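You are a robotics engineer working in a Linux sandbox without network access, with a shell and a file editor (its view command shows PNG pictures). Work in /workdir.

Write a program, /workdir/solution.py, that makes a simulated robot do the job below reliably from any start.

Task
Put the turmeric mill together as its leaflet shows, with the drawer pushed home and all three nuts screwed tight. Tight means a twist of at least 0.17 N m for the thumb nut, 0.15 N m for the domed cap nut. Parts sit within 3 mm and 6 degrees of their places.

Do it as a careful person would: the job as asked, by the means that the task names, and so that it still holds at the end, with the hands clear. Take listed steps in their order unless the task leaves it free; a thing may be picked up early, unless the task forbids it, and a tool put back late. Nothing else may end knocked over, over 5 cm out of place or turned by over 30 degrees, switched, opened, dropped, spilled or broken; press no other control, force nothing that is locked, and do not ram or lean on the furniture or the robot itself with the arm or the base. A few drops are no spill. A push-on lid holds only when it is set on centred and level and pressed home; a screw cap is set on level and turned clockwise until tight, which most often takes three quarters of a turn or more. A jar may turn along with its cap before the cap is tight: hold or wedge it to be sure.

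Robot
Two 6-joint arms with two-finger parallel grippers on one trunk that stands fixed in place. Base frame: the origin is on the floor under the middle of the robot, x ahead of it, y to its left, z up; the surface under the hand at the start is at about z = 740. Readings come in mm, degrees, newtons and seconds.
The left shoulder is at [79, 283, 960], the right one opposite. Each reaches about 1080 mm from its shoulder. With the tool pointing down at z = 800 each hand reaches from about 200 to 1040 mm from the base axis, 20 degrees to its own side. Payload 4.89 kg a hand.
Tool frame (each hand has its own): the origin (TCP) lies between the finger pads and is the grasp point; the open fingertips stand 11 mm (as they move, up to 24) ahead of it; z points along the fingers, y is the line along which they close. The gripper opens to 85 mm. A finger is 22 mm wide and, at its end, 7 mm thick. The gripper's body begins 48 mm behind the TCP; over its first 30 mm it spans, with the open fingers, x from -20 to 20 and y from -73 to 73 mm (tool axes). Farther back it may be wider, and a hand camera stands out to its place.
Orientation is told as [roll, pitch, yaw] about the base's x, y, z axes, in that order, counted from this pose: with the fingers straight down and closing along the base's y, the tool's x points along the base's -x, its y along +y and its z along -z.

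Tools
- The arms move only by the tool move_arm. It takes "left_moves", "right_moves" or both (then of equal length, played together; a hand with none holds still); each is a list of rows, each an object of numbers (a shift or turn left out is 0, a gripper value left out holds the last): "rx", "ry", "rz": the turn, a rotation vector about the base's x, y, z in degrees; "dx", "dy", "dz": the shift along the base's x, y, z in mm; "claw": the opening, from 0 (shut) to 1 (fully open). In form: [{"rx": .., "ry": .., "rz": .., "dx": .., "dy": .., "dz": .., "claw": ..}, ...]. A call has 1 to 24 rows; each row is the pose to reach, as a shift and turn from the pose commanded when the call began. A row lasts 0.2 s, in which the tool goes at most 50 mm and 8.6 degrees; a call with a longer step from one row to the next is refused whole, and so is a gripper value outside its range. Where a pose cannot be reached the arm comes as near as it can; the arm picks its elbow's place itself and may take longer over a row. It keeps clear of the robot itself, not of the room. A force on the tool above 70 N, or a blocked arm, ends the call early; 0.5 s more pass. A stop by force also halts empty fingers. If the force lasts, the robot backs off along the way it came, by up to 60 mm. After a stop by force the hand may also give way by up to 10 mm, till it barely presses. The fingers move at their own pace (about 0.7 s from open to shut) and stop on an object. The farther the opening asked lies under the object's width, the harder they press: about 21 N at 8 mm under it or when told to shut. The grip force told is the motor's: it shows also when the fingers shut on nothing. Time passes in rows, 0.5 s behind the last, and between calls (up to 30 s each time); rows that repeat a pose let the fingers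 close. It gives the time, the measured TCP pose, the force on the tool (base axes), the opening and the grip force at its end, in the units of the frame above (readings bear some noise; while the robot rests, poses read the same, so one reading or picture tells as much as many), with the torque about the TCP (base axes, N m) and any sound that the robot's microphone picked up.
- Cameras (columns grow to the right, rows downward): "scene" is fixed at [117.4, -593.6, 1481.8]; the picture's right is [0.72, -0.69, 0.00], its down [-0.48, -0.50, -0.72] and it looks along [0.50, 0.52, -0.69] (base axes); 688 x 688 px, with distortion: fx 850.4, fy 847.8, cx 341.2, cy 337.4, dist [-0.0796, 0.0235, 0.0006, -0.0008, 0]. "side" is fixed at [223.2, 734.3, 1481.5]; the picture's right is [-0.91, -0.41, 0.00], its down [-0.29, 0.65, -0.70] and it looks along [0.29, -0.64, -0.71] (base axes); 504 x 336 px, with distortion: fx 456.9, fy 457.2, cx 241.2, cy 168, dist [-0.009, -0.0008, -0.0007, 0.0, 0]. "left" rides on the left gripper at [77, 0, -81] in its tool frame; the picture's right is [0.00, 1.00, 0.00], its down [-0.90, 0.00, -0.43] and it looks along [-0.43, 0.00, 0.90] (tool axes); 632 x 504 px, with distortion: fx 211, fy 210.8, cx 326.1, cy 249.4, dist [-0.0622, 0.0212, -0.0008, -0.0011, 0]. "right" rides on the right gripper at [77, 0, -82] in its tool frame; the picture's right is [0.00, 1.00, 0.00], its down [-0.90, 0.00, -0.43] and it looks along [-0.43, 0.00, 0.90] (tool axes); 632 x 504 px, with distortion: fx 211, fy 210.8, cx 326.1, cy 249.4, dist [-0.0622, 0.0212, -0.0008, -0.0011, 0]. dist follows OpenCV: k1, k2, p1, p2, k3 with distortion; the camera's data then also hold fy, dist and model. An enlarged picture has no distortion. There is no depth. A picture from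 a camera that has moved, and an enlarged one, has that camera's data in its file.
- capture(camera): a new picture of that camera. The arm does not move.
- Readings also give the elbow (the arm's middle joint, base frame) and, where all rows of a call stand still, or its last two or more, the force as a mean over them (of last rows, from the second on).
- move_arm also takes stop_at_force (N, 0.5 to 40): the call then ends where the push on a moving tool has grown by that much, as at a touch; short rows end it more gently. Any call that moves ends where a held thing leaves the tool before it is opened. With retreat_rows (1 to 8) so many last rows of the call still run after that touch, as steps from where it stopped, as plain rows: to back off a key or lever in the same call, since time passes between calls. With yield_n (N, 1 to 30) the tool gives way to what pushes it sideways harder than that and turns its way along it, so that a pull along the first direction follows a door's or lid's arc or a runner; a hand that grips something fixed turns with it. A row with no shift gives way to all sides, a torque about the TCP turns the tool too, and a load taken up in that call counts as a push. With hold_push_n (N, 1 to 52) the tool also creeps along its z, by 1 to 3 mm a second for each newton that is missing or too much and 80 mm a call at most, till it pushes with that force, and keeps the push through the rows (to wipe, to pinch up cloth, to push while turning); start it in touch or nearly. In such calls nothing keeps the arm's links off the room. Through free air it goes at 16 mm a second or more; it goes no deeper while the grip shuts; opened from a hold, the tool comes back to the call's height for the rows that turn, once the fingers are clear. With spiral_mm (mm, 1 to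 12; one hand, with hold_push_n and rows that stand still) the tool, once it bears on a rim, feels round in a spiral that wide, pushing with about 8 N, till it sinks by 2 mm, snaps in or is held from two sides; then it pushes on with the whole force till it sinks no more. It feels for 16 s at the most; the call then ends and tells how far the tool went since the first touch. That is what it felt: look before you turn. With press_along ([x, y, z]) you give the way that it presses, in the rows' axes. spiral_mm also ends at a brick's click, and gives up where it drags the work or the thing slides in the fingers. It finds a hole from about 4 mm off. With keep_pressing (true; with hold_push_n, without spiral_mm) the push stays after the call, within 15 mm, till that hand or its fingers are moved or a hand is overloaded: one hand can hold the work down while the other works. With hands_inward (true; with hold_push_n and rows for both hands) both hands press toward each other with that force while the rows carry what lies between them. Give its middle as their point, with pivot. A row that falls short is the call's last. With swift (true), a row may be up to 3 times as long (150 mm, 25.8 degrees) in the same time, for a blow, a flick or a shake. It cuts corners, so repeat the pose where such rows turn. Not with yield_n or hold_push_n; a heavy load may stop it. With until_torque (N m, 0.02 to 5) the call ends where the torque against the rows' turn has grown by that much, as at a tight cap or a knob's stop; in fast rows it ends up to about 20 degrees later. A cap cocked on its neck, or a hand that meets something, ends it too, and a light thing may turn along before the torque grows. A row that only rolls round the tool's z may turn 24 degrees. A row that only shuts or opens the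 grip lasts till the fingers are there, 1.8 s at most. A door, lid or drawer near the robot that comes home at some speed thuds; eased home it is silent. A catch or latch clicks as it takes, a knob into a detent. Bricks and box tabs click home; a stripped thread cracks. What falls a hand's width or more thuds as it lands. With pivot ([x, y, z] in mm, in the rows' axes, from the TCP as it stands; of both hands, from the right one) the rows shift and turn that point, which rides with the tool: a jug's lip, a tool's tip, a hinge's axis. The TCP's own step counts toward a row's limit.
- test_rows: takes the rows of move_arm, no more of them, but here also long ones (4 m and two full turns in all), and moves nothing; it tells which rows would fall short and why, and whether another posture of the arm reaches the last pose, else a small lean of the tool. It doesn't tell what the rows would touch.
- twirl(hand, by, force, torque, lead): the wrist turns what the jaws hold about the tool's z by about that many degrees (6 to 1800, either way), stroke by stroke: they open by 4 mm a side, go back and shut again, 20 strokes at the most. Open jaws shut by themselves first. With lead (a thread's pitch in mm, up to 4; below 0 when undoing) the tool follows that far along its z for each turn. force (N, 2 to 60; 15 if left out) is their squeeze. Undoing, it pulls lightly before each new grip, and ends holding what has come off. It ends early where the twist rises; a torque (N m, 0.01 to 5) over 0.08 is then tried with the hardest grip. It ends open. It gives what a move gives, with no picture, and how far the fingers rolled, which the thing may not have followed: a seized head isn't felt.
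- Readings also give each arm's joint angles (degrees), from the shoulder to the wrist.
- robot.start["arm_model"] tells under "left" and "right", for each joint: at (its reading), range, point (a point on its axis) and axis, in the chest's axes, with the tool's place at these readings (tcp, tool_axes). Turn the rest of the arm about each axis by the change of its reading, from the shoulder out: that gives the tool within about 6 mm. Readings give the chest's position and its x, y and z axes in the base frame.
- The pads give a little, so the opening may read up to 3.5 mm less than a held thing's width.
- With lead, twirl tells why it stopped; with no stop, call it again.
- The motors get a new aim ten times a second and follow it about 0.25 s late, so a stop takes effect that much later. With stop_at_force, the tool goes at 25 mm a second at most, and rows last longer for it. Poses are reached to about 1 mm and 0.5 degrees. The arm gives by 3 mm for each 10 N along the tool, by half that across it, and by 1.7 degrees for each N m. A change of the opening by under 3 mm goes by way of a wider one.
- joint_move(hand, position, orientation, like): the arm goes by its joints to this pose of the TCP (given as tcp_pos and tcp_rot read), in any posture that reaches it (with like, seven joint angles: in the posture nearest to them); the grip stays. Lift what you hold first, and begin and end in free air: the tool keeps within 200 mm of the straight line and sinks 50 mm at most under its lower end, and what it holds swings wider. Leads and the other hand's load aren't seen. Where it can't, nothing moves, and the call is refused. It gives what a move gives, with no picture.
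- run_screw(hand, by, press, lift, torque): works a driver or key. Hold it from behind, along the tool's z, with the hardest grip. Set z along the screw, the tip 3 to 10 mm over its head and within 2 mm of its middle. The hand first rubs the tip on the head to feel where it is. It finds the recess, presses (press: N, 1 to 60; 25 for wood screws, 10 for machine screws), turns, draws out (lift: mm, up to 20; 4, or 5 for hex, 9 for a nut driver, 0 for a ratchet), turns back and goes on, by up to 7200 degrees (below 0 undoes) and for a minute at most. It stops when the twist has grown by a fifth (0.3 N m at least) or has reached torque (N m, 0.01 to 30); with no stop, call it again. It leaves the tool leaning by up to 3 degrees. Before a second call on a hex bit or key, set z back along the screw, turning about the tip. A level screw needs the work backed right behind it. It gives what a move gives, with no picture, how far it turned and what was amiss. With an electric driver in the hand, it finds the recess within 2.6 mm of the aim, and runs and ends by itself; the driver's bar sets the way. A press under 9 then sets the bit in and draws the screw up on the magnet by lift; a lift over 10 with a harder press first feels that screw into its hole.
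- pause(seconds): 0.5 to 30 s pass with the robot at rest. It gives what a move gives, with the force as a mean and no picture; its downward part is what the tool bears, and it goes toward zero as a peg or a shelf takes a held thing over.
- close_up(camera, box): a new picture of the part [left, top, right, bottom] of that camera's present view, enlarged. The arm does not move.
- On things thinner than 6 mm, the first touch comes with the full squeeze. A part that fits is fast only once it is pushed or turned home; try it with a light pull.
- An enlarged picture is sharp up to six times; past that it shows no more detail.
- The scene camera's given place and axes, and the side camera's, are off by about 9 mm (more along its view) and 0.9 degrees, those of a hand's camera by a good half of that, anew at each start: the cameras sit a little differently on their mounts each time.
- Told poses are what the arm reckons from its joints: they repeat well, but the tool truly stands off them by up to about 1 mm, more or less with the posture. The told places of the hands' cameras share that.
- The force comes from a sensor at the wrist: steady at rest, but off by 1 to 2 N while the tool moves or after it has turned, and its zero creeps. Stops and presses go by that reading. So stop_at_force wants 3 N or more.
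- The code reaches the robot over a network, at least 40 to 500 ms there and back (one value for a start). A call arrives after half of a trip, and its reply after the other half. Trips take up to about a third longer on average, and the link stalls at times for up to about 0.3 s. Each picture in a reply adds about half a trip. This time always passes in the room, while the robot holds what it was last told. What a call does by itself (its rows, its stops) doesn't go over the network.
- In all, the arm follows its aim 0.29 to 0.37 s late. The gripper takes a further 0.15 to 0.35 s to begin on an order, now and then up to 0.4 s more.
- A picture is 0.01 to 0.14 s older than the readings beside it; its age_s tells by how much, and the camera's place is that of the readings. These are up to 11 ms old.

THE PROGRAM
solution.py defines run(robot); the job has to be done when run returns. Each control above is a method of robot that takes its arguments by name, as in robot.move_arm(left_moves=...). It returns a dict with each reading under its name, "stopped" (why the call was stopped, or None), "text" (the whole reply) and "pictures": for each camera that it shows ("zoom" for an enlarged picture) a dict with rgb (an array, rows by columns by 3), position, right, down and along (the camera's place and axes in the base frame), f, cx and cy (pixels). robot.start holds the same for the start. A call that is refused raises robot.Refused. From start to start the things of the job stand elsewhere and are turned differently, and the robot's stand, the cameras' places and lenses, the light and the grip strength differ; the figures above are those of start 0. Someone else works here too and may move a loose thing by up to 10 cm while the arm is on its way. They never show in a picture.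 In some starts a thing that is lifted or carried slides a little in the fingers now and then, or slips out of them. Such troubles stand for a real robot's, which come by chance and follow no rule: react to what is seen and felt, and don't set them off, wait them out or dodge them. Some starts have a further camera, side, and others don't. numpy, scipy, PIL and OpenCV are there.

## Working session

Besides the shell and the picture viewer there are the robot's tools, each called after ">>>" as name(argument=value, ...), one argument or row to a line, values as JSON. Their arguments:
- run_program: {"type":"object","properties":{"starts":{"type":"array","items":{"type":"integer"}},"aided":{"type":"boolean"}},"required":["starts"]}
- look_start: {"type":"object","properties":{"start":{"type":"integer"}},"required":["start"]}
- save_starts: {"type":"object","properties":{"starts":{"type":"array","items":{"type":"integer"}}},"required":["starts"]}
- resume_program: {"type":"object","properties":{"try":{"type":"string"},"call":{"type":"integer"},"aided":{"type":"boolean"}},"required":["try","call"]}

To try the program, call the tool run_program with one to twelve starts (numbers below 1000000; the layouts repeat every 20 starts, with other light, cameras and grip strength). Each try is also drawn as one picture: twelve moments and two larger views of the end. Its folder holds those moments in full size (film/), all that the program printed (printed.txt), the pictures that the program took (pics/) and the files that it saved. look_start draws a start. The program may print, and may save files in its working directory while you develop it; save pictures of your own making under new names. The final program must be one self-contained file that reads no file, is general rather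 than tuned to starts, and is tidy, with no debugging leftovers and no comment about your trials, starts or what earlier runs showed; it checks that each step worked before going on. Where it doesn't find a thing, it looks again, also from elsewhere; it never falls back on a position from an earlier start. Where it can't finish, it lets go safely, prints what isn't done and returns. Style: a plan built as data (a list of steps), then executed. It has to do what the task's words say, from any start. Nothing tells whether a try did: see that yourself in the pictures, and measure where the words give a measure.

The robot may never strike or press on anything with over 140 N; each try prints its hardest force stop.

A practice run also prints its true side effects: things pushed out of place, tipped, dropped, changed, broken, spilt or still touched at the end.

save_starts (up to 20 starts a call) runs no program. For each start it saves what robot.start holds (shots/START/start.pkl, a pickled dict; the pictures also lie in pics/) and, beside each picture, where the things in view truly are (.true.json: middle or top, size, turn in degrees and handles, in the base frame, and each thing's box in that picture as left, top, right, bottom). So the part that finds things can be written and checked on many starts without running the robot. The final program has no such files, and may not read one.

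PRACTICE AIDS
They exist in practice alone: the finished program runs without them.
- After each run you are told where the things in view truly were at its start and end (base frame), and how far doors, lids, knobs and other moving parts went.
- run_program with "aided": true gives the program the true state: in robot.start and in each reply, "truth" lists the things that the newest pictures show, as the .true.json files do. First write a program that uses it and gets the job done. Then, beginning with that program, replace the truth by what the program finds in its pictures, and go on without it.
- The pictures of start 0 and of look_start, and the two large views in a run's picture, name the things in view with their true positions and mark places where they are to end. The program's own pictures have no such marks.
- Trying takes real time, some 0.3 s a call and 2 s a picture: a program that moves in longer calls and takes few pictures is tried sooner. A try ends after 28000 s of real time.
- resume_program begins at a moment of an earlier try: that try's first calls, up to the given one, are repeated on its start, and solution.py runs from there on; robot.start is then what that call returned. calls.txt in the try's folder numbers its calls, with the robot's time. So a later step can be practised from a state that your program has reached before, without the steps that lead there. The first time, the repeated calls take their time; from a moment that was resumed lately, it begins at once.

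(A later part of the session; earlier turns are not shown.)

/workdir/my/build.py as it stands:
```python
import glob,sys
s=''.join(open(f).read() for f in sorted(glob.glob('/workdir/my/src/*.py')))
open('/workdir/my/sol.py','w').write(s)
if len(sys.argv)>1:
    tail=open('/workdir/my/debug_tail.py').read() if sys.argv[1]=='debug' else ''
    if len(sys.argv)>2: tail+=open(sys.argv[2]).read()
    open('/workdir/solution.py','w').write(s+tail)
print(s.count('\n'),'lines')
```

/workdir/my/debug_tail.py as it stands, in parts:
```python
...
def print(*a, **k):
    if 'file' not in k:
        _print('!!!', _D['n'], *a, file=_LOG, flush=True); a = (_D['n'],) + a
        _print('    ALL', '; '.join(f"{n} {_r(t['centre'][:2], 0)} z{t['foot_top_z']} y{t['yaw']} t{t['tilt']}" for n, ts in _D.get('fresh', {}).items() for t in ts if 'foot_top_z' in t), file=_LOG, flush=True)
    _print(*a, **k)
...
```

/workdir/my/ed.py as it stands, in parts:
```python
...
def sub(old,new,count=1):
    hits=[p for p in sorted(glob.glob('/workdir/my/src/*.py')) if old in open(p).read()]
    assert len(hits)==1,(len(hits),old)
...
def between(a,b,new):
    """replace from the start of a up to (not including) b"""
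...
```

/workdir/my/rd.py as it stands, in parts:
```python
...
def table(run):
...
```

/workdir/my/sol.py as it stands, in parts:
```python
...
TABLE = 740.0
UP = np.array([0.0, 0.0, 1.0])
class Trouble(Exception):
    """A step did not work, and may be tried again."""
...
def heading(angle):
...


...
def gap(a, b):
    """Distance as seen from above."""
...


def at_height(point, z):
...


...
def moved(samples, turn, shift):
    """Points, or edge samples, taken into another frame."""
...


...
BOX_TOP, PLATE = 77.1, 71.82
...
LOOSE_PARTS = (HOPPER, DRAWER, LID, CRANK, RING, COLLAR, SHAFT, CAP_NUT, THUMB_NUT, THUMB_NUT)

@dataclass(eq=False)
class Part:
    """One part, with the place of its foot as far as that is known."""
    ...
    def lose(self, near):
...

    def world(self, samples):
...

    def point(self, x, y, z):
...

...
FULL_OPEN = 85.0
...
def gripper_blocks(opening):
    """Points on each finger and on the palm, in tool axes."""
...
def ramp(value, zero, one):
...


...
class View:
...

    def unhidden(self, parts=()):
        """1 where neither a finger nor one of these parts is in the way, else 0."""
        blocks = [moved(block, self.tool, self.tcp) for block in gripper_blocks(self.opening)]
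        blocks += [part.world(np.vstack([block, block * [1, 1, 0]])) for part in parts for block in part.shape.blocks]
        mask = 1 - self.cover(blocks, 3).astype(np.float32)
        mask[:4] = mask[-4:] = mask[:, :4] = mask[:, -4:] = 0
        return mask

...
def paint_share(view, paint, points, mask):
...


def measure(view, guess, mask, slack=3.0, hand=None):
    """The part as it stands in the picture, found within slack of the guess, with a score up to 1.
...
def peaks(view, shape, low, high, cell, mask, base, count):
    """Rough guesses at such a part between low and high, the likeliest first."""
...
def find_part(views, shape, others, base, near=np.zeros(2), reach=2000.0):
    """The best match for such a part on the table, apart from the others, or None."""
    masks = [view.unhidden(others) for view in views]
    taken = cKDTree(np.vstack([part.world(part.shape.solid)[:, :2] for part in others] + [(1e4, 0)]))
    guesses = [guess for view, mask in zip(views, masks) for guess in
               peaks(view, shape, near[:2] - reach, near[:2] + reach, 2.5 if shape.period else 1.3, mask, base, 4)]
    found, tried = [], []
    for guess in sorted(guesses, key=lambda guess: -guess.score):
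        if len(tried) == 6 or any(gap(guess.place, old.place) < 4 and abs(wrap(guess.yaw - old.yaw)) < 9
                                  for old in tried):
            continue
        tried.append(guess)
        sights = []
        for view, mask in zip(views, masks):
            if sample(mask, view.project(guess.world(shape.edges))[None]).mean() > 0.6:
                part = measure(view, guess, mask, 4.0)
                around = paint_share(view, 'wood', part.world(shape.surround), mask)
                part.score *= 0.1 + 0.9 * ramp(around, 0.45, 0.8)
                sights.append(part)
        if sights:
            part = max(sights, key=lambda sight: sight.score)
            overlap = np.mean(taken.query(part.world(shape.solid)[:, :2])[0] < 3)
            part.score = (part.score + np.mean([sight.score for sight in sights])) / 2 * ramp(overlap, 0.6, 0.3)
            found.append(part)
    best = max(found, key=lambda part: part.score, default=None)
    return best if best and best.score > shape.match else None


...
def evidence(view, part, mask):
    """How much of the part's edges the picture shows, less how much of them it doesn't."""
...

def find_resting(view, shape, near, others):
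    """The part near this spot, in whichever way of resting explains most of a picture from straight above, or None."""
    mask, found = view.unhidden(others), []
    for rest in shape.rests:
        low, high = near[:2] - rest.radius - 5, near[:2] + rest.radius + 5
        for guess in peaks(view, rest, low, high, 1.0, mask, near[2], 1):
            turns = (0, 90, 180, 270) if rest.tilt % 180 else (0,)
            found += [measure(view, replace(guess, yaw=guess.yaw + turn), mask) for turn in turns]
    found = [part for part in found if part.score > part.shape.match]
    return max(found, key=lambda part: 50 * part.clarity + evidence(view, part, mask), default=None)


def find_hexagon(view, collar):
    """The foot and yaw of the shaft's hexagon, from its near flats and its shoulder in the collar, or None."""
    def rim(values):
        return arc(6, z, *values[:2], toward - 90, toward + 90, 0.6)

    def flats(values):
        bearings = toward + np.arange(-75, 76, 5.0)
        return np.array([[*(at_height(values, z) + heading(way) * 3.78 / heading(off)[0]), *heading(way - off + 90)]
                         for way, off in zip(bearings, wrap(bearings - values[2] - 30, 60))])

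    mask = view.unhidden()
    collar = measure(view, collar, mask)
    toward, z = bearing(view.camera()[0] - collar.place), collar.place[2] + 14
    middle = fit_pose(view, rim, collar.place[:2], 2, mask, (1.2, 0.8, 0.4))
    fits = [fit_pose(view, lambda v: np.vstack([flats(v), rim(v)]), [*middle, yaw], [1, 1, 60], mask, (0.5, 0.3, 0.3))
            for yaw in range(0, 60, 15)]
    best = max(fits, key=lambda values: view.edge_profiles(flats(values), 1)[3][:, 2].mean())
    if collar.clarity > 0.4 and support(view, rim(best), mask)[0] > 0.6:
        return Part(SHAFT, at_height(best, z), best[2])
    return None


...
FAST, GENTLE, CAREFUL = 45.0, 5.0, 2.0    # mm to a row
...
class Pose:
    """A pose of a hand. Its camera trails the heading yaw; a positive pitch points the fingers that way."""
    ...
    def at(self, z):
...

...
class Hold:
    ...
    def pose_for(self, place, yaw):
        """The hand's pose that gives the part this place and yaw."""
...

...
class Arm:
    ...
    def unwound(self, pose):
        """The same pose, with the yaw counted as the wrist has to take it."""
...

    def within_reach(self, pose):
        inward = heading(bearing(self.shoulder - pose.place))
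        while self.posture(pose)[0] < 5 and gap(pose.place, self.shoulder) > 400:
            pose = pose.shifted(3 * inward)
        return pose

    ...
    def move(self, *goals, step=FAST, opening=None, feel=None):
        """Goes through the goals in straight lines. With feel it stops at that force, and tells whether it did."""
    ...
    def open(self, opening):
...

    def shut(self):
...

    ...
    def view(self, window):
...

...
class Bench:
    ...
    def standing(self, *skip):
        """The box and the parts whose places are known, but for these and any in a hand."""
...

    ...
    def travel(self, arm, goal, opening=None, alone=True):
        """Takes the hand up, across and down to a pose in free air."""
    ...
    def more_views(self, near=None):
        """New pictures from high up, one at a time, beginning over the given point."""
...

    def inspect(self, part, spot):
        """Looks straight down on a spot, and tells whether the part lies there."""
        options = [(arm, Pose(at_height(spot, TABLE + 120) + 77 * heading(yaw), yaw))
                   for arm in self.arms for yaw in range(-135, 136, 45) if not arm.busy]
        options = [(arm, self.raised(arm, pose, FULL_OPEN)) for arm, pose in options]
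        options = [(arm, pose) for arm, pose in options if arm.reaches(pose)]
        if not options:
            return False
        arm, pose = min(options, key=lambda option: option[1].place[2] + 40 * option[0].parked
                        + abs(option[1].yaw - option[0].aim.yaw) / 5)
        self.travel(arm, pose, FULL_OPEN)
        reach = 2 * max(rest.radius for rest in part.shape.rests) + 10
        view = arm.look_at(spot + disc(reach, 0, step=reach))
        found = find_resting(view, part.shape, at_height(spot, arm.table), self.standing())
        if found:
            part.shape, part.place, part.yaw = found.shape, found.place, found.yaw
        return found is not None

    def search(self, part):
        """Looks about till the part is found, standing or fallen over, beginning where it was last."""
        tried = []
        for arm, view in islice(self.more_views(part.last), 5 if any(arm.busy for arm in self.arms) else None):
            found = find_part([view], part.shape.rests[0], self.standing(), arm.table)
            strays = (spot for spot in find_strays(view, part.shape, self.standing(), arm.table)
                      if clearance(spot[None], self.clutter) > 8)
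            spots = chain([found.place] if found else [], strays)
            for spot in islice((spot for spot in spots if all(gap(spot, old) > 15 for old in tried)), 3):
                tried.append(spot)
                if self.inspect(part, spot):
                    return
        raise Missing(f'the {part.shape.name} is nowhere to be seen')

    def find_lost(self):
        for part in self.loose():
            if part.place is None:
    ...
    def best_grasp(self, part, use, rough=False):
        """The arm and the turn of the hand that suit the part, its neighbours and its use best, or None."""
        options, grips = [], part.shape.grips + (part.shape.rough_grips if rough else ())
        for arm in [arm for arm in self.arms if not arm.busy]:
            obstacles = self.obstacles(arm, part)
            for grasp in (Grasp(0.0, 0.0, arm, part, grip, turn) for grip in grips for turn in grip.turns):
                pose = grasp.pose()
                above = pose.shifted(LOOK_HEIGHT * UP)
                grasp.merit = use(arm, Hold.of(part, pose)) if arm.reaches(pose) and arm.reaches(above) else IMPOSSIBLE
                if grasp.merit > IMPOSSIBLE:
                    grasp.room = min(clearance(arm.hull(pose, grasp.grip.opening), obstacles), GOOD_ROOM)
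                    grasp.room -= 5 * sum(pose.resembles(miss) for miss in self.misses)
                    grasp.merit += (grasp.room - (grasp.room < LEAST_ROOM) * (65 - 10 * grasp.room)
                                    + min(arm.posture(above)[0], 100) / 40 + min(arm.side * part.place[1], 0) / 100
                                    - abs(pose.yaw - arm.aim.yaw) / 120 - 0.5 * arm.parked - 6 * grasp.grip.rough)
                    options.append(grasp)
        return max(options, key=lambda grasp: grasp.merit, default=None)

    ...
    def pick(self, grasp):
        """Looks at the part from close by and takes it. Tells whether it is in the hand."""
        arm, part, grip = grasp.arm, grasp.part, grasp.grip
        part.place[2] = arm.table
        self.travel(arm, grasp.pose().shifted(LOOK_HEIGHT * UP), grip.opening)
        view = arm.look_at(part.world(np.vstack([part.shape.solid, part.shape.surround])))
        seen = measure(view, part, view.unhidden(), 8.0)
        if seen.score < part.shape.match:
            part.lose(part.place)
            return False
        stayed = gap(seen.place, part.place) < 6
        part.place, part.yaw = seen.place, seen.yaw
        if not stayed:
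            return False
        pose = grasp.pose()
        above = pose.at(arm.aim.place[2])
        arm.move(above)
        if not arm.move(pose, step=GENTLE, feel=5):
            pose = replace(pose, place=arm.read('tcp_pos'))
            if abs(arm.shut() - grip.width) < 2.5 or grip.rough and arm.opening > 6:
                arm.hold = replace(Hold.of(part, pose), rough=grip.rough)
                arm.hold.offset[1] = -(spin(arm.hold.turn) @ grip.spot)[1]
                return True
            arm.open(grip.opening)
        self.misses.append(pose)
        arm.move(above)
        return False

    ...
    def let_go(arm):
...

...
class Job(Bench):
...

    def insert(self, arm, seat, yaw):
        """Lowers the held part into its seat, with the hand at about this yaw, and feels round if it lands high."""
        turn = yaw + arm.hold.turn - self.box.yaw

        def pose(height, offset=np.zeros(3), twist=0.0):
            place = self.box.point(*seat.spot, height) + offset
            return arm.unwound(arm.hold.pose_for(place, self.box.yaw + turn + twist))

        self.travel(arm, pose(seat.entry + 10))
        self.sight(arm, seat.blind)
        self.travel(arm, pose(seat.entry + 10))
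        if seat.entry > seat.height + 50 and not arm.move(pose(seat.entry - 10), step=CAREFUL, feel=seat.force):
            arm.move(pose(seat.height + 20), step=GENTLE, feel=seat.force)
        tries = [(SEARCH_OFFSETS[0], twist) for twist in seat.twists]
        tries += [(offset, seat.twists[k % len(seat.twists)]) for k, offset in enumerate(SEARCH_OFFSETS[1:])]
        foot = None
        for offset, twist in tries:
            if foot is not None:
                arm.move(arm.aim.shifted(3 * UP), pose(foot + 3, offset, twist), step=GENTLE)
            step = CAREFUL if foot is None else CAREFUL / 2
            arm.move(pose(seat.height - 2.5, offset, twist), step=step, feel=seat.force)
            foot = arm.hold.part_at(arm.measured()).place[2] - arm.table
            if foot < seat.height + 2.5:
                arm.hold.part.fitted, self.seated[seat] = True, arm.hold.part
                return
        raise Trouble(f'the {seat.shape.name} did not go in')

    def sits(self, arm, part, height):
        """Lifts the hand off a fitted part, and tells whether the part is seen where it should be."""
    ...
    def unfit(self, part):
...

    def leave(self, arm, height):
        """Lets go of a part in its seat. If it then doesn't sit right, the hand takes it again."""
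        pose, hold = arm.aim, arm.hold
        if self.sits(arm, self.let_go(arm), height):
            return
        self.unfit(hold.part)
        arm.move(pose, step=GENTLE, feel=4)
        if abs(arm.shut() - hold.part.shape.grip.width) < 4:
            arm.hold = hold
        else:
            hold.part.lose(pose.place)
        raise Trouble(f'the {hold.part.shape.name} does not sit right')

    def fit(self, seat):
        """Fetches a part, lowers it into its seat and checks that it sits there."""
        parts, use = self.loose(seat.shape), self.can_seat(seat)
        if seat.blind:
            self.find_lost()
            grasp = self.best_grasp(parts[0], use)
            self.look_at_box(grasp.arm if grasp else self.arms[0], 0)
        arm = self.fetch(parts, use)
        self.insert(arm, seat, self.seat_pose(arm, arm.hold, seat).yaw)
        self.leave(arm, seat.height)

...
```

```bash
cd /workdir/my; diff -r src src_run028 && echo same; cat ed.py; cat mock_extra.py; cat mk.sh; grep -n "find_resting" /workdir/runs/0{2,3}*/log.txt | cut -c1-200 | head -60
```

```text
same
import glob
def sub(old,new,count=1):
    hits=[p for p in sorted(glob.glob('/workdir/my/src/*.py')) if old in open(p).read()]
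    assert len(hits)==1,(len(hits),old)
    s=open(hits[0]).read(); assert count==0 or s.count(old)==count,(s.count(old),old)
    open(hits[0],'w').write(s.replace(old,new))
def between(a,b,new):
    """replace from the start of a up to (not including) b"""
    hits=[p for p in sorted(glob.glob('/workdir/my/src/*.py')) if a in open(p).read()]
    assert len(hits)==1,(len(hits),a)
    s=open(hits[0]).read(); assert s.count(a)==1,a
    i=s.index(a); j=s.index(b,i+len(a)) if b else len(s)
    open(hits[0],'w').write(s[:i]+new+s[j:])
import os
if os.environ.get('G'):
    _bg=Bench.best_grasp
    def bg(s,p,u,**k):
        g=_bg(s,p,u,**k); print('    best_grasp',p.shape.name,p.shape.tilt,p.place.round(),s.box.local(p.place).round(),round(p.yaw-s.box.yaw),k,g and (g.arm.name,g.turn,g.grip.pitch,g.grip.rough,round(g.room,1))); return g
    Bench.best_grasp=bg
sol.peaks=lambda v,sh,*a:iter([copy([p for p in R.parts if p.shape.name==sh.name][0])])
if os.environ.get('C'):
    _ma=Robot.move_arm
    def ma(s,**k):
        r=_ma(s,**k); a,b=map(int,os.environ['C'].split(','))
        if a<=s.n<=b:
            h='left' if 'left_moves' in k else 'right'; p=s.pose(h)
            print('   call',s.n,h,'<'.join(f.name for f in traceback.extract_stack()[-3:-8:-1]),s.box.local(p.place).round(),round(p.yaw-s.box.yaw),round(p.pitch),s.w[h])
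        return r
    Robot.move_arm=ma
sol.find_hexagon=lambda v,c:Part(SHAFT,R.box.point(0,0,163),R.__dict__.setdefault('hex',[70,96]).pop(0) if R.__dict__.get('hex',1) else 84)
cd /workdir/my; (python3 mock.py 0 1 2 3 4 5 6 7 8 9 > m1.txt 2>&1 & python3 mock.py 10 11 12 13 14 15 16 17 18 19 > m2.txt 2>&1; wait); cat m1.txt m2.txt | sed 's/np.float64//g' | python3 -c "
import sys,re
out=[]
for l in sys.stdin:
    l=l.rstrip()
    if l.startswith('=='): n=l.split()[1]; l=l[len(n)+3:].strip(); msgs=[]
    if '{' in l:
        d=eval(l[l.index('{'):]); d={k:v for k,v in d.items() if v[0]<2.5}
        if d or msgs: print(n,[m[:70] for m in msgs[:3]],l[:l.index('{')].strip(),str(d)[:200])
    elif not re.search('slipped out|^ *drop|put together',l) and l not in msgs: msgs.append(l)
" | head -14
/workdir/runs/020_start22/log.txt:74:    find_resting view 36 cap nut -> tilt 0.0 cap nut [508.9, -153.3, 740.1] yaw -0.0 score 0.83 ERR [0.9, -0.3, 0.1] yaw 0.0 tilt 0
/workdir/runs/020_start22/log.txt:93:    find_resting view 49 drawer -> tilt 0.0 drawer [520.7, 80.6, 739.1] yaw 256.3 score 0.43 ERR [0.7, -0.4, -0.9] yaw 0.3 tilt 0
/workdir/runs/020_start22/log.txt:574:    find_resting view 316 crank -> tilt 79 crank [856.1, -208.8, 740.1] yaw 211.8 score 0.88 ERR [14.1, -35.8, 5.1] yaw -90.2 tilt 79
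/workdir/runs/020_start22/log.txt:589:    find_resting view 327 crank -> tilt 0.0 crank [753.3, -213.4, 740.1] yaw 252.6 score 0.88 ERR [0.1, -0.2, 0.1] yaw -0.4 tilt 0
/workdir/runs/020_start40/log.txt:535:    find_resting view 294 crank -> tilt 0.0 crank [662.8, -195.6, 740.0] yaw 158.8 score 0.90 ERR [-0.1, -0.8, -0.0] yaw -0.2 tilt 0
/workdir/runs/020_start40/log.txt:586:    find_resting view 325 cap nut -> tilt 150 cap nut [467.7, 95.6, 740.4] yaw 138.7 score 0.62 ERR [1.7, 0.6, 3.4] yaw -155.3 tilt 58
/workdir/runs/020_start40/log.txt:615:    find_resting view 347 cap nut -> tilt 90 cap nut [388.7, 62.2, 740.4] yaw 4.5 score 0.98 ERR [-1.3, 0.2, 5.4] yaw 90.5 tilt 90
/workdir/runs/020_start40/log.txt:646:    find_resting view 370 cap nut -> tilt 0.0 cap nut [412.1, 82.6, 740.4] yaw -0.0 score 0.81 ERR [2.1, -0.4, 0.4] yaw 0.0 tilt 0
/workdir/runs/020_start40/log.txt:684:    find_resting view 394 cap nut -> tilt 0.0 cap nut [675.2, -35.2, 740.4] yaw 0.0 score 0.89 ERR [1.2, -0.2, 0.4] yaw 0.0 tilt 0
/workdir/runs/020_start41/log.txt:530:    find_resting view 289 thumb nut -> tilt 0.0 thumb nut [722.8, -86.4, 740.5] yaw -0.0 score 0.99 ERR [0.8, 0.6, 0.5] yaw 0.0 tilt 0
/workdir/runs/020_start42/log.txt:87:    find_resting view 46 drawer -> tilt 0.0 drawer [505.5, 84.7, 739.9] yaw 254.7 score 0.36 ERR [0.5, -0.3, -0.1] yaw -0.3 tilt 0
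/workdir/runs/020_start42/log.txt:150:    find_resting view 84 drawer -> tilt 0.0 drawer [576.7, 91.2, 739.9] yaw 270.0 score 0.80 ERR [0.7, 3.2, -0.1] yaw 0.0 tilt 0
/workdir/runs/020_start45/log.txt:331:    find_resting view 182 thumb nut -> tilt 0.0 thumb nut [772.6, 58.2, 740.4] yaw 0.0 score 1.00 ERR [0.6, 0.2, 0.4] yaw 0.0 tilt 0
/workdir/runs/020_start45/log.txt:542:    find_resting view 299 crank -> tilt 79 crank [405.4, 61.9, 740.4] yaw 6.2 score 0.96 ERR [10.4, -37.1, 5.4] yaw 90.2 tilt 79
/workdir/runs/020_start45/log.txt:562:    find_resting view 313 crank -> tilt 0.0 crank [358.1, 163.1, 739.9] yaw 331.0 score 0.94 ERR [-0.2, -0.6, -0.1] yaw 0.0 tilt 0
/workdir/runs/020_start46/log.txt:644:    find_resting view 357 cap nut -> tilt 0.0 cap nut [298.0, -296.1, 740.4] yaw 0.0 score 0.85 ERR [1.0, 0.9, 0.4] yaw 0.0 tilt 0
/workdir/runs/020_start46/log.txt:662:    find_resting view 370 cap nut -> tilt 0.0 cap nut [351.4, -284.6, 740.4] yaw -0.0 score 0.95 ERR [0.4, 0.4, 0.4] yaw 0.0 tilt 0
/workdir/runs/020_start48/log.txt:83:    find_resting view 40 drawer -> tilt 0.0 drawer [519.6, 12.0, 740.5] yaw 269.2 score 0.63 ERR [-0.4, -0.0, 2.5] yaw -0.8 tilt 7
/workdir/runs/020_start48/log.txt:498:    find_resting view 270 lid -> tilt 0.0 lid [777.3, 373.6, 740.5] yaw -0.0 score 0.92 ERR [0.3, 0.6, 0.5] yaw 0.0 tilt 0
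/workdir/runs/020_start48/log.txt:576:    find_resting view 317 crank -> tilt 0.0 crank [789.8, -25.6, 739.7] yaw 293.3 score 0.90 ERR [-0.1, -1.1, -0.3] yaw 0.3 tilt 0
/workdir/runs/022_start48/log.txt:23:    find_resting view 319 crank -> tilt 79 crank [797.2, -30.7, 739.7] yaw 4.9 score 0.94 ERR [9.2, -37.7, 4.7] yaw 89.9 tilt 79
/workdir/runs/022_start48/log.txt:52:    find_resting view 339 crank -> tilt 79 crank [731.8, -101.3, 739.7] yaw 117.5 score 0.72 ERR [-37.2, -11.3, 4.7] yaw -89.5 tilt 79
/workdir/runs/022_start48/log.txt:84:    find_resting view 363 crank -> tilt 0.0 crank [670.8, -184.0, 739.7] yaw 336.7 score 0.94 ERR [0.2, -0.0, -0.3] yaw -0.3 tilt 0
/workdir/runs/022_start48/log.txt:132:    find_resting view 391 cap nut -> tilt 0.0 cap nut [519.4, -199.6, 739.7] yaw -0.0 score 0.84 ERR [0.4, 1.4, -0.3] yaw 0.0 tilt 0
/workdir/runs/023_start51/log.txt:501:    find_resting view 265 lid -> tilt 0.0 lid [458.6, 317.8, 739.6] yaw -0.0 score 0.92 ERR [-0.4, -0.2, -0.4] yaw 0.0 tilt 0
/workdir/runs/023_start52/log.txt:538:    find_resting view 294 crank -> tilt 0.0 crank [737.7, -144.3, 740.1] yaw 271.8 score 0.92 ERR [-0.7, -0.8, 0.1] yaw 0.8 tilt 0
/workdir/runs/023_start53/log.txt:97:    find_resting view 54 drawer -> tilt 0.0 drawer [767.3, 137.2, 739.9] yaw 277.1 score 0.78 ERR [0.3, 0.2, -0.1] yaw 0.1 tilt 0
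/workdir/runs/023_start56/log.txt:73:    find_resting view 37 collar -> tilt 0.0 collar [468.8, 205.5, 740.2] yaw -0.0 score 0.91 ERR [-0.2, -0.5, 0.2] yaw 0.0 tilt 0
/workdir/runs/023_start57/log.txt:75:    find_resting view 37 drawer -> tilt 0.0 drawer [585.5, 226.3, 740.3] yaw 102.8 score 0.85 ERR [-0.5, -0.7, 0.3] yaw -0.2 tilt 0
/workdir/runs/023_start57/log.txt:350:    find_resting view 193 thumb nut -> tilt 0.0 thumb nut [749.9, 42.5, 740.0] yaw -0.0 score 1.00 ERR [-0.1, 0.5, -0.0] yaw 0.0 tilt 0
/workdir/runs/023_start59/log.txt:151:    find_resting view 85 hopper -> tilt 0.0 hopper [682.7, -276.3, 740.3] yaw 119.5 score 0.98 ERR [-0.3, -0.3, 0.3] yaw -0.5 tilt 0
/workdir/runs/023_start59/log.txt:545:    find_resting view 294 collar -> tilt 0.0 collar [688.0, -154.3, 740.3] yaw 0.0 score 0.93 ERR [-0.0, -0.3, 0.3] yaw 0.0 tilt 0
/workdir/runs/023_start59/log.txt:597:    find_resting view 329 crank -> tilt 0.0 crank [790.0, -195.8, 740.3] yaw 266.7 score 0.87 ERR [0.0, -0.2, 0.3] yaw -0.3 tilt 0
/workdir/runs/023_start59/log.txt:615:    find_resting view 341 crank -> tilt 79 crank [800.4, -121.6, 740.3] yaw 63.3 score 0.85 ERR [37.4, -11.6, 5.3] yaw 90.3 tilt 79
/workdir/runs/023_start60/log.txt:74:    find_resting view 36 cap nut -> tilt 180 cap nut [468.1, 63.6, 739.8] yaw 6.5 score 0.98 ERR [0.1, 0.6, -0.2] yaw -27.5 tilt 180
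/workdir/runs/023_start60/log.txt:150:    find_resting view 83 ring burr -> tilt 0.0 ring burr [437.3, 213.3, 739.8] yaw 0.0 score 0.99 ERR [0.3, -0.7, -0.2] yaw 0.0 tilt 0
/workdir/runs/023_start60/log.txt:560:    find_resting view 305 lid -> tilt 0.0 lid [548.5, 304.2, 739.8] yaw -0.0 score 0.97 ERR [-0.5, -0.8, -0.2] yaw 0.0 tilt 0
/workdir/runs/023_start60/log.txt:628:    find_resting view 348 cap nut -> tilt 180 cap nut [430.6, 62.8, 739.8] yaw -13.7 score 0.98 ERR [0.6, -0.2, -0.2] yaw 88.3 tilt 180
/workdir/runs/023_start60/log.txt:671:    find_resting view 380 cap nut -> tilt 0.0 cap nut [390.6, 61.3, 739.8] yaw -0.0 score 0.81 ERR [0.6, -0.7, -0.2] yaw 0.0 tilt 0
/workdir/runs/023_start61/log.txt:87:    find_resting view 46 drawer -> tilt 0.0 drawer [594.6, 72.9, 740.1] yaw 286.8 score 0.96 ERR [1.6, -0.1, 0.1] yaw -0.2 tilt 0
/workdir/runs/023_start61/log.txt:378:    find_resting view 209 thumb nut -> tilt 0.0 thumb nut [721.0, -98.4, 741.0] yaw 0.0 score 0.98 ERR [1.0, -0.4, 1.0] yaw 0.0 tilt 0
/workdir/runs/023_start63/log.txt:164:    find_resting view 96 hopper -> tilt 0.0 hopper [625.6, -298.6, 740.6] yaw 135.4 score 0.98 ERR [0.6, -0.6, 0.6] yaw -0.6 tilt 0
/workdir/runs/024_start65/log.txt:118:    find_resting view 65 ring burr -> tilt 0.0 ring burr [646.3, 447.2, 740.4] yaw 0.0 score 0.91 ERR [0.3, 1.2, 0.4] yaw 0.0 tilt 0
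/workdir/runs/024_start65/log.txt:358:    find_resting view 198 thumb nut -> tilt 0.0 thumb nut [780.0, 57.7, 740.9] yaw -0.0 score 1.00 ERR [-0.0, -0.3, 0.9] yaw 0.0 tilt 0
/workdir/runs/024_start66/log.txt:117:    find_resting view 65 ring burr -> tilt 0.0 ring burr [515.7, 216.8, 740.4] yaw 0.0 score 1.00 ERR [0.7, -0.2, 0.4] yaw 0.0 tilt 0
/workdir/runs/024_start69/log.txt:153:    find_resting view 86 hopper -> tilt None None
/workdir/runs/024_start69/log.txt:157:    find_resting view 89 hopper -> tilt None None
/workdir/runs/024_start69/log.txt:160:    find_resting view 91 hopper -> tilt None None
/workdir/runs/024_start69/log.txt:167:    find_resting view 96 hopper -> tilt None None
/workdir/runs/024_start69/log.txt:170:    find_resting view 98 hopper -> tilt None None
/workdir/runs/024_start69/log.txt:173:    find_resting view 100 hopper -> tilt None None
/workdir/runs/024_start69/log.txt:179:    find_resting view 104 hopper -> tilt None None
/workdir/runs/024_start69/log.txt:182:    find_resting view 106 hopper -> tilt None None
/workdir/runs/024_start69/log.txt:185:    find_resting view 108 hopper -> tilt None None
/workdir/runs/024_start69/log.txt:191:    find_resting view 112 hopper -> tilt None None
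/workdir/runs/024_start69/log.txt:194:    find_resting view 114 hopper -> tilt None None
/workdir/runs/024_start69/log.txt:201:    find_resting view 119 hopper -> tilt None None
/workdir/runs/024_start69/log.txt:204:    find_resting view 121 hopper -> tilt None None
/workdir/runs/024_start69/log.txt:207:    find_resting view 123 hopper -> tilt None None
/workdir/runs/024_start69/log.txt:213:    find_resting view 127 hopper -> tilt None None
```

```bash
cd /workdir/my; python3 build.py; cat > t_bare.py <<'E'
import glob,re,sol,rd,numpy as np
from sol import *
SH={s.name:s for s in LOOSE_PARTS}
out=[]
for f in sorted(glob.glob('/workdir/runs/0[23]*/log.txt')):
    run=f.split('/')[-2]
    for l in open(f):
        m=re.search(r'find_resting view (\d+) (.*?) -> tilt (\S+) .*?\[(.*?)\] yaw (\S+) score (\S+) ?(.*)',l)
        if not m: continue
        try: v=rd.view(run,int(m[1]))
        except Exception as e: continue
        sh=[r for r in SH[m[2]].rests if abs(r.tilt-float(m[3]))<.5][0]
        p=Part(sh,np.array(eval(m[4])),float(m[5]))
        s=paint_share(v,'wood',p.world(sh.surround),v.unhidden())
        out.append((s,run,m[1],m[2],m[3],m[6],m[7][:30]))
print(len(out))
for o in sorted(out)[:32]: print(f'{o[0]:.2f}',*o[1:])
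E
python3 t_bare.py
```

```text
2031 lines
114
0.29 028_start83 335 ring burr 90 0.52 ERR [174.2, 443.8, -58.7] yaw 
0.29 028_start83 153 ring burr 90 0.51 ERR [152.9, 444.4, -58.7] yaw 
0.29 028_start83 679 ring burr 90 0.52 ERR [175.7, 443.8, -58.7] yaw 
0.29 028_start83 715 ring burr 90 0.51 ERR [171.9, 443.9, -58.7] yaw 
0.29 028_start83 625 ring burr 90 0.52 ERR [173.7, 443.9, -58.7] yaw 
0.29 028_start83 533 ring burr 90 0.51 ERR [173.8, 443.9, -58.7] yaw 
0.29 028_start83 353 ring burr 90 0.52 ERR [173.4, 443.8, -58.7] yaw 
0.29 028_start83 479 ring burr 90 0.52 ERR [172.9, 443.9, -58.7] yaw 
0.29 028_start83 461 ring burr 90 0.52 ERR [173.2, 443.7, -58.7] yaw 
0.29 028_start83 661 ring burr 90 0.51 ERR [174.1, 444.2, -58.7] yaw 
0.29 028_start83 407 ring burr 90 0.52 ERR [173.9, 443.6, -58.7] yaw 
0.29 028_start83 751 ring burr 90 0.52 ERR [173.4, 443.8, -58.7] yaw 
0.29 028_start83 787 ring burr 90 0.51 ERR [173.6, 443.9, -58.7] yaw 
0.29 028_start83 571 ring burr 90 0.53 ERR [173.5, 443.5, -58.7] yaw 
0.29 028_start83 497 ring burr 90 0.51 ERR [172.7, 443.9, -58.7] yaw 
0.29 028_start83 443 ring burr 90 0.51 ERR [170.5, 444.1, -58.7] yaw 
0.29 028_start83 317 ring burr 90 0.52 ERR [173.3, 443.4, -58.7] yaw 
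0.29 028_start83 279 ring burr 90 0.51 ERR [173.5, 444.2, -58.7] yaw 
0.29 028_start83 389 ring burr 90 0.53 ERR [175.0, 443.3, -58.7] yaw 
0.29 028_start83 425 ring burr 90 0.52 ERR [172.6, 443.7, -58.7] yaw 
0.29 028_start83 189 ring burr 90 0.51 ERR [173.0, 443.9, -58.7] yaw 
0.29 028_start83 171 ring burr 90 0.52 ERR [175.6, 443.7, -58.7] yaw 
0.29 028_start83 515 ring burr 90 0.51 ERR [172.9, 444.3, -58.7] yaw 
0.29 028_start83 697 ring burr 90 0.52 ERR [172.5, 443.5, -58.7] yaw 
0.29 028_start83 805 ring burr 90 0.52 ERR [173.0, 443.6, -58.7] yaw 
0.29 028_start83 243 ring burr 90 0.52 ERR [174.0, 443.3, -58.7] yaw 
0.29 028_start83 371 ring burr 90 0.52 ERR [177.0, 443.6, -58.7] yaw 
0.29 028_start83 207 ring burr 90 0.52 ERR [173.9, 443.4, -58.7] yaw 
0.29 028_start83 261 ring burr 90 0.52 ERR [172.8, 443.7, -58.7] yaw 
0.29 028_start83 225 ring burr 90 0.52 ERR [174.1, 443.5, -58.7] yaw 
0.29 028_start83 607 ring burr 90 0.52 ERR [173.4, 443.7, -58.7] yaw 
0.30 028_start83 769 ring burr 90 0.52 ERR [172.2, 443.4, -58.7] yaw 
```

```bash
cd /workdir/my; sed -i 's/for o in sorted(out)\[:32\]/for o in [o for o in sorted(out) if o[1]!="028_start83"][:14]+[o for o in sorted(out) if o[1]=="028_start83"][-4:]/' t_bare.py; python3 t_bare.py; python3 rd.py -w400 a.jpg 4 028_start83:$(grep -E "^[0-9]+ close_up" /workdir/runs/028_start83/log.txt | awk '$1>80 && $1<125{printf "%s,",$1}' | sed 's/,$//'); grep -n "!!!" /workdir/runs/028_start83/log.txt | head -3
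```

```text
114
0.53 020_start22 316 crank 79 0.88 ERR [14.1, -35.8, 5.1] yaw -90
0.68 027_start12 41 hopper 81 0.89 ERR [-14.5, -14.6, 57.0] yaw -
0.70 027_start8 41 hopper 81 0.79 ERR [-13.8, -13.9, 59.9] yaw -
0.73 027_start0 42 hopper 81 0.84 ERR [-15.2, -14.2, 61.4] yaw -
0.76 027_start12 54 hopper 0.0 0.98 ERR [-0.2, 0.2, 0.0] yaw 0.6 t
0.82 023_start59 85 hopper 0.0 0.98 ERR [-0.3, -0.3, 0.3] yaw -0.5
0.85 025_start69 86 hopper 0.0 0.93 ERR [0.3, -0.6, -0.0] yaw -0.1
0.90 023_start59 341 crank 79 0.85 ERR [37.4, -11.6, 5.3] yaw 90.
0.90 020_start48 40 drawer 0.0 0.63 ERR [-0.4, -0.0, 2.5] yaw -0.8
0.91 027_start8 54 hopper 0.0 0.98 ERR [0.4, 1.2, 0.9] yaw -0.2 t
0.95 020_start22 49 drawer 0.0 0.43 ERR [0.7, -0.4, -0.9] yaw 0.3 
0.96 022_start48 363 crank 0.0 0.94 ERR [0.2, -0.0, -0.3] yaw -0.3
0.96 027_start0 55 hopper 0.0 0.99 ERR [0.5, -0.7, 0.4] yaw 0.1 t
0.96 023_start63 96 hopper 0.0 0.98 ERR [0.6, -0.6, 0.6] yaw -0.6 
0.31 028_start83 589 ring burr 90 0.47 ERR [174.1, 442.8, -58.7] yaw 
0.48 028_start83 103 ring burr 90 0.34 ERR [227.1, -205.4, -58.1] yaw
0.56 028_start83 135 ring burr 90 0.48 ERR [233.9, 179.7, -58.7] yaw 
0.99 028_start83 59 drawer 0.0 0.90 ERR [-0.6, 0.1, 0.3] yaw 0.4 t
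82:!!! 42 Could not slide the drawer in: the drawer has slid in the fingers.
100:!!! 53 Could not slide the drawer in: the drawer has slipped out of the fingers.
152:!!! 86 Could not set the ring burr in: the ring burr has slid in the fingers.
```

View /workdir/my/a.jpg

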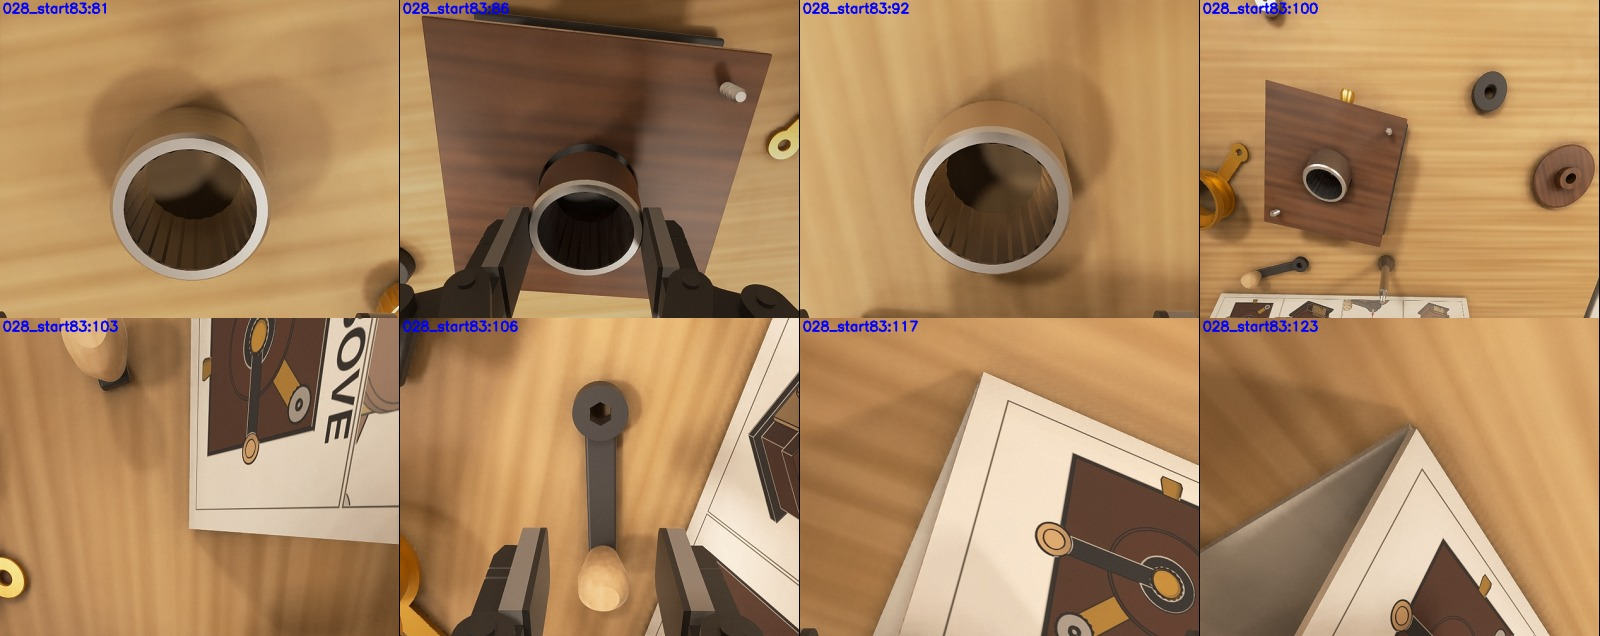

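```bash
cd /workdir/my; python3 rd.py -w400 a.jpg 4 020_start22:316 028_start83:135 027_start12:41 023_start59:85; sed -n 150,185p /workdir/runs/028_start83/log.txt | cut -c1-230
```

```text
86 close_up {'camera': 'left', 'box': [195, 139, 451, 343]} view<_v<look_at<sight
    measure ring burr [669.5, -109.8, 827.9] yaw 2.2 score 0.27 ERR [1.5, 0.2, 4.9] yaw 0.0 tilt 1 moved [2.3, -0.1, 0.0] -0.0
!!! 86 Could not set the ring burr in: the ring burr has slid in the fingers.
    ALL mill box [668.0, -109.0] z[740.0, 834.0] y-103.0 t0; mill drawer [637.0, -102.0] z[752.0, 795.0] y-103.0 t0; ring burr [668.0, -110.0] z[823.0, 854.0] y-18.0 t1; burr shaft [807.0, -51.0] z[740.0, 866.0] y-121.0 t0; mill h
87 208.5 l move<travel<set_down<recover 18  [670.5, 30.5, 806.3] [-0.1, 0.0, -98.1] F [-1.0, 0.3, -2.3] T [-0.06, -0.13, 0.02] w 46.9 42.8  
      held ERR [-0.5, -0.4, 5.1] yaw 0.0 tilt 1
88 211.8 l move<set_down<recover 14 {'stop_at_force': 4} [669.8, 29.9, 786.3] [-0.1, 0.0, -97.6] F [0.5, -0.6, -2.1] T [0.08, 0.09, 0.01] w 46.9 42.8 STOP ['stopped in row 13 (left hand): the force on the tool changed by as much a
      held ERR [-0.2, -1.0, 5.1] yaw 0.0 tilt 1
89 213.5 l open<let_go<set_down<recover 1  [669.8, 29.8, 786.5] [-0.1, 0.0, -97.6] F [0.6, -0.2, 0.2] T [0.03, 0.09, 0.0] w 66.3 0.1  
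90 215.0 l move<set_down<recover 3  [670.0, 30.6, 861.6] [0.2, -0.1, -97.6] F [-0.3, -0.5, -0.2] T [0.07, -0.03, -0.01] w 66.3 0.0  
91 217.4 l move<travel<pick<fetch 2  [669.7, 30.4, 856.4] [0.2, -0.1, -97.6] F [0.9, -0.6, -0.1] T [0.09, 0.14, -0.01] w 66.3 0.1  
92 close_up {'camera': 'left', 'box': [257, 178, 383, 279]} view<_v<look_at<pick
    measure ring burr [670.0, 30.4, 740.3] yaw 92.2 score 0.88 ERR [0.0, -0.6, 0.3] yaw 0.0 tilt 0 moved [0.2, 0.4, 0.0] 0.0
93 219.1 l move<pick<fetch<fit 2  [669.7, 30.5, 856.5] [0.2, -0.1, -97.6] F [0.2, 0.1, 0.0] T [0.0, 0.03, 0.0] w 66.3 0.0  
94 223.1 l move<pick<fetch<fit 15 {'stop_at_force': 5} [670.0, 30.1, 781.7] [0.2, -0.1, -97.6] F [-0.3, -0.4, -0.3] T [0.07, -0.06, 0.02] w 66.3 0.0  
95 225.4 l shut<pick<fetch<fit 1  [670.0, 30.1, 781.7] [-0.1, 0.3, -97.6] F [-0.2, 0.6, 0.3] T [-0.06, 0.02, 0.0] w 46.9 43.0  
96 228.6 l move<travel<insert<fit 11  [667.1, -110.4, 878.8] [0.1, 0.2, -97.6] F [-0.4, 0.2, 0.7] T [-0.03, -0.06, -0.01] w 0.0 15.0 STOP ['stopped in row 11 (left hand): the held thing left the tool; the commanded pose is now the
      held ERR [-2.9, -1.1, 39.4] yaw 0.0 tilt 35
!!! 96 Could not set the ring burr in: the ring burr has slipped out of the fingers.
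    ALL mill box [668.0, -109.0] z[740.0, 834.0] y-103.0 t0; mill drawer [637.0, -102.0] z[752.0, 795.0] y-103.0 t0; ring burr [670.0, -109.0] z[798.0, 853.0] y74.0 t35; burr shaft [807.0, -51.0] z[740.0, 866.0] y-121.0 t0; mill h
97 230.2 l open<recover 1  [667.9, -110.2, 876.4] [0.0, 0.2, -97.6] F [-0.2, -0.1, -0.3] T [0.01, -0.04, 0.0] w 56.4 0.0  
98 231.9 l move<recover 4  [668.1, -110.2, 977.6] [0.0, 0.2, -97.6] F [0.3, 0.1, -0.3] T [-0.01, 0.03, -0.01] w 56.4 0.1  
99 235.7 l move<travel<more_views<search 14  [726.1, -39.7, 1038.6] [-0.1, 0.0, -0.1] F [-1.2, -2.8, -1.2] T [0.32, -0.18, 0.02] w 85.3 0.2  
100 close_up {'camera': 'left', 'box': [168, 30, 484, 282]} view<_v<more_views<search
    find_part ring burr -> None
101 240.0 l move<travel<park<travel 14  [450.3, 469.7, 1038.6] [-0.1, -0.1, -0.1] F [-0.7, -2.6, -1.3] T [0.31, -0.11, 0.02] w 85.3 0.2  
102 244.3 r move<travel<inspect<search 17  [869.2, -400.1, 859.7] [-0.1, 0.1, -90.1] F [0.6, -2.6, 1.2] T [0.37, 0.07, 0.02] w 85.3 0.2  
103 close_up {'camera': 'right', 'box': [211, 36, 446, 223]} view<_v<look_at<inspect
    find_resting view 103 ring burr -> tilt 90 ring burr [897.1, -315.4, 740.9] yaw 102.0 score 0.34 ERR [227.1, -205.4, -58.1] yaw 28.0 tilt 33
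104 248.5 r move<travel<pick<make_room 2  [868.9, -400.2, 903.3] [-0.1, 0.1, -90.1] F [1.0, -2.9, 0.9] T [0.42, 0.12, -0.01] w 85.3 0.1  
105 251.3 r move<travel<pick<make_room 9  [814.4, -212.9, 842.6] [0.0, -0.1, -77.2] F [1.2, -2.4, 1.1] T [0.33, 0.17, 0.03] w 32.3 0.1  
106 close_up {'camera': 'right', 'box': [231, 166, 426, 322]} view<_v<look_at<pick
    measure crank [809.1, -189.9, 740.9] yaw 284.4 score 0.77 ERR [0.4, -0.2, 0.9] yaw 0.4 tilt 0 moved [0.1, -0.3, 0.0] 1.5
107 253.1 r move<pick<make_room<fetch 2  [814.5, -213.1, 842.4] [0.0, -0.1, -75.6] F [0.4, -2.0, 0.7] T [0.28, 0.04, 0.03] w 32.3 0.0  
108 257.2 r move<pick<make_room<fetch 16 {'stop_at_force': 5} [815.3, -213.1, 767.4] [0.0, -0.1, -75.6] F [0.7, -0.4, 0.2] T [0.06, 0.09, 0.01] w 32.3 0.1  
109 258.9 r shut<pick<make_room<fetch 1  [815.3, -213.1, 767.3] [0.0, -0.2, -75.6] F [0.5, -0.5, 0.1] T [0.06, 0.07, 0.01] w 13.9 42.6  
```

View /workdir/my/a.jpg

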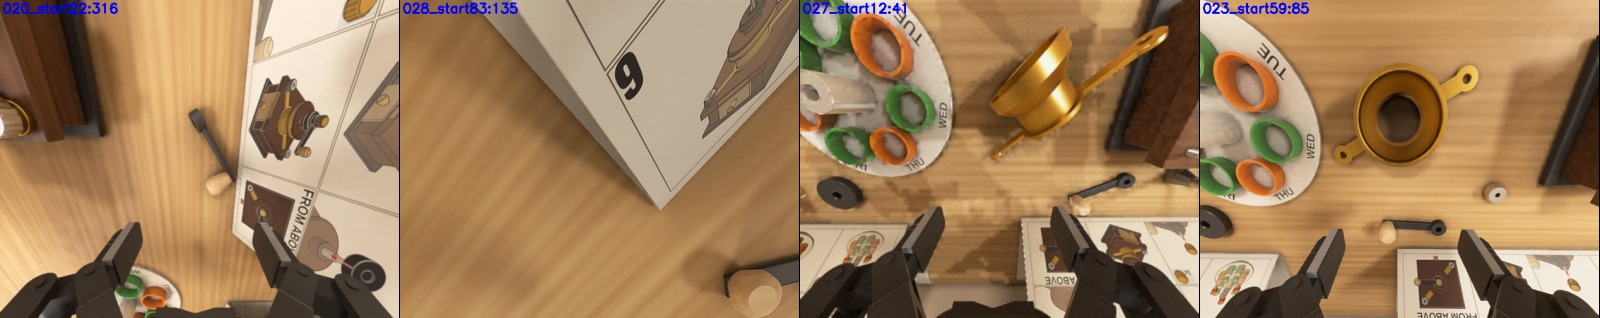

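```bash
cd /workdir/my; cat > e1.py <<'E'
from ed import *
between('    def unhidden(self, parts=()):','        mask = 1 - self.cover', '''    def unhidden(self, parts=(), floor=0.0):
        """1 where neither a finger nor what these parts have above the floor is in the way, else 0."""
        blocks = [moved(block, self.tool, self.tcp) for block in gripper_blocks(self.opening)]
        tops = [(part.world(block), max(part.place[2], floor)) for part in parts for block in part.shape.blocks]
        blocks += [np.vstack([top, top * [1, 1, 0] + foot * UP]) for top, foot in tops if top[:, 2].max() > floor + 2.5]
''')
between('def find_resting(','def find_hexagon','''def find_resting(view, shape, near, others, slack):
    """The part near this spot, in whichever way of resting explains most of a picture from straight above, or None."""
    mask, found = view.unhidden(others, near[2]), []
    for rest in shape.rests:
        low, high = near[:2] - rest.radius - slack, near[:2] + rest.radius + slack
        for guess in peaks(view, rest, low, high, 1.0, mask, near[2], 1):
            turns = (0, 90, 180, 270) if rest.tilt % 180 else (0,)
            found += [measure(view, replace(guess, yaw=guess.yaw + turn), mask) for turn in turns]
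    if not on_box(near):
        for part in found:
            part.score *= ramp(paint_share(view, 'wood', part.world(part.shape.surround), mask), 0.3, 0.7)
    found = [part for part in found if part.score > part.shape.match]
    return max(found, key=lambda part: 50 * part.clarity + evidence(view, part, mask), default=None)


''')
sub('''@dataclass(eq=False)
class Part:''','''def on_box(place):
    """Whether a loose part with its foot here lies on the box's top, and not on the table."""
    return place[2] > TABLE + BOX_TOP / 2


@dataclass(eq=False)
class Part:''')
sub('''    def within_reach(self, pose):''','''    def grounded(self, place):
        """A loose part's place, at the height that this arm reckons for what it lies on."""
        return at_height(place, self.table + BOX_TOP * on_box(place))

    def within_reach(self, pose):''')
between('    def inspect(self, part, spot):','                   for arm in self.arms for yaw in range(-135','''    def inspect(self, part, spot, slack=5.0):
        """Looks straight down on a spot, and tells whether the part lies there."""
        options = [(arm, Pose(spot + 120 * UP + 77 * heading(yaw), yaw))
''')
sub('''        reach = 2 * max(rest.radius for rest in part.shape.rests) + 10
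''','''        reach = 2 * max(rest.radius for rest in part.shape.rests) + slack + 5
''')
sub('''find_resting(view, part.shape, at_height(spot, arm.table), self.standing())''','''find_resting(view, part.shape, arm.grounded(spot), self.standing(), slack)''')
sub('''        tried = []
        for arm, view in islice(self.more_views(part.last)''','''        tried = []
        corners = [self.box.point(x, -x, BOX_TOP) for x in (45, -45) if part.last is not None]
        for arm, view in islice(self.more_views(part.last)''')
sub('''                if self.inspect(part, spot):
                    return
''','''                if self.inspect(part, spot):
                    return
            while corners:
                if self.inspect(part, corners.pop(), 65):
                    return
''')
sub('''            obstacles = self.obstacles(arm, part)
''','''            obstacles = self.obstacles(arm, part)
            obstacles = obstacles[obstacles[:, 2] > part.place[2] + 2.5 * on_box(part.place)]
''')
sub('''        part.place[2] = arm.table
        self.travel(arm, grasp.pose()''','''        part.place = arm.grounded(part.place)
        self.travel(arm, grasp.pose()''')
sub('''    def insert(self, arm, seat, yaw):
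        """Lowers the held part''','''    def insert(self, arm, seat, yaw):
        """Brings the held part into its seat. If it slips out right over the seat, the hand takes it up from there."""
        hold = arm.hold
        try:
            self.lower(arm, seat, yaw)
        except Trouble:
            pose = arm.unwound(hold.pose_for(self.box.point(*seat.spot, seat.height), yaw + hold.turn))
            if arm.hold is None and gap(arm.aim.place, pose.place) < 50:
                self.take_back(arm, pose, hold)
            raise

    def lower(self, arm, seat, yaw):
        """Lowers the held part''')
between('''    def leave(self, arm, height):''','''    def fit(self, seat):''','''    def take_back(self, arm, pose, hold):
        """Takes hold of a part that may lie askew in its seat, where the hand would have it in this pose."""
        part, grip = hold.part, hold.part.shape.grip
        self.unfit(part)
        part.lose(pose.place)
        above = pose.at(max(arm.aim.place[2], pose.place[2] + 55))
        arm.move(arm.aim.at(above.place[2]), above, opening=min(1.25 * grip.opening, FULL_OPEN))
        arm.move(pose, step=GENTLE, feel=4)
        if arm.shut() > grip.width - 4:
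            arm.hold = replace(hold, rough=True)

    def leave(self, arm, height):
        """Lets go of a part in its seat. If it then doesn't sit right, the hand takes it again."""
        pose, hold = arm.aim, arm.hold
        if not self.sits(arm, self.let_go(arm), height):
            self.take_back(arm, pose, hold)
            raise Trouble(f'the {hold.part.shape.name} does not sit right')

''')
E
python3 e1.py; python3 build.py; awk 'length>120' sol.py; grep -n "sol.View.unhidden\|sol.find_resting" mock.py
```

```text
2065 lines
140:sol.find_resting=lambda view,shape,near,others,*a:next((copy(p) for p in unknown(shape,others) if gap(p.place,near)<20),None)
144:sol.View.unhidden=lambda *a:None
```

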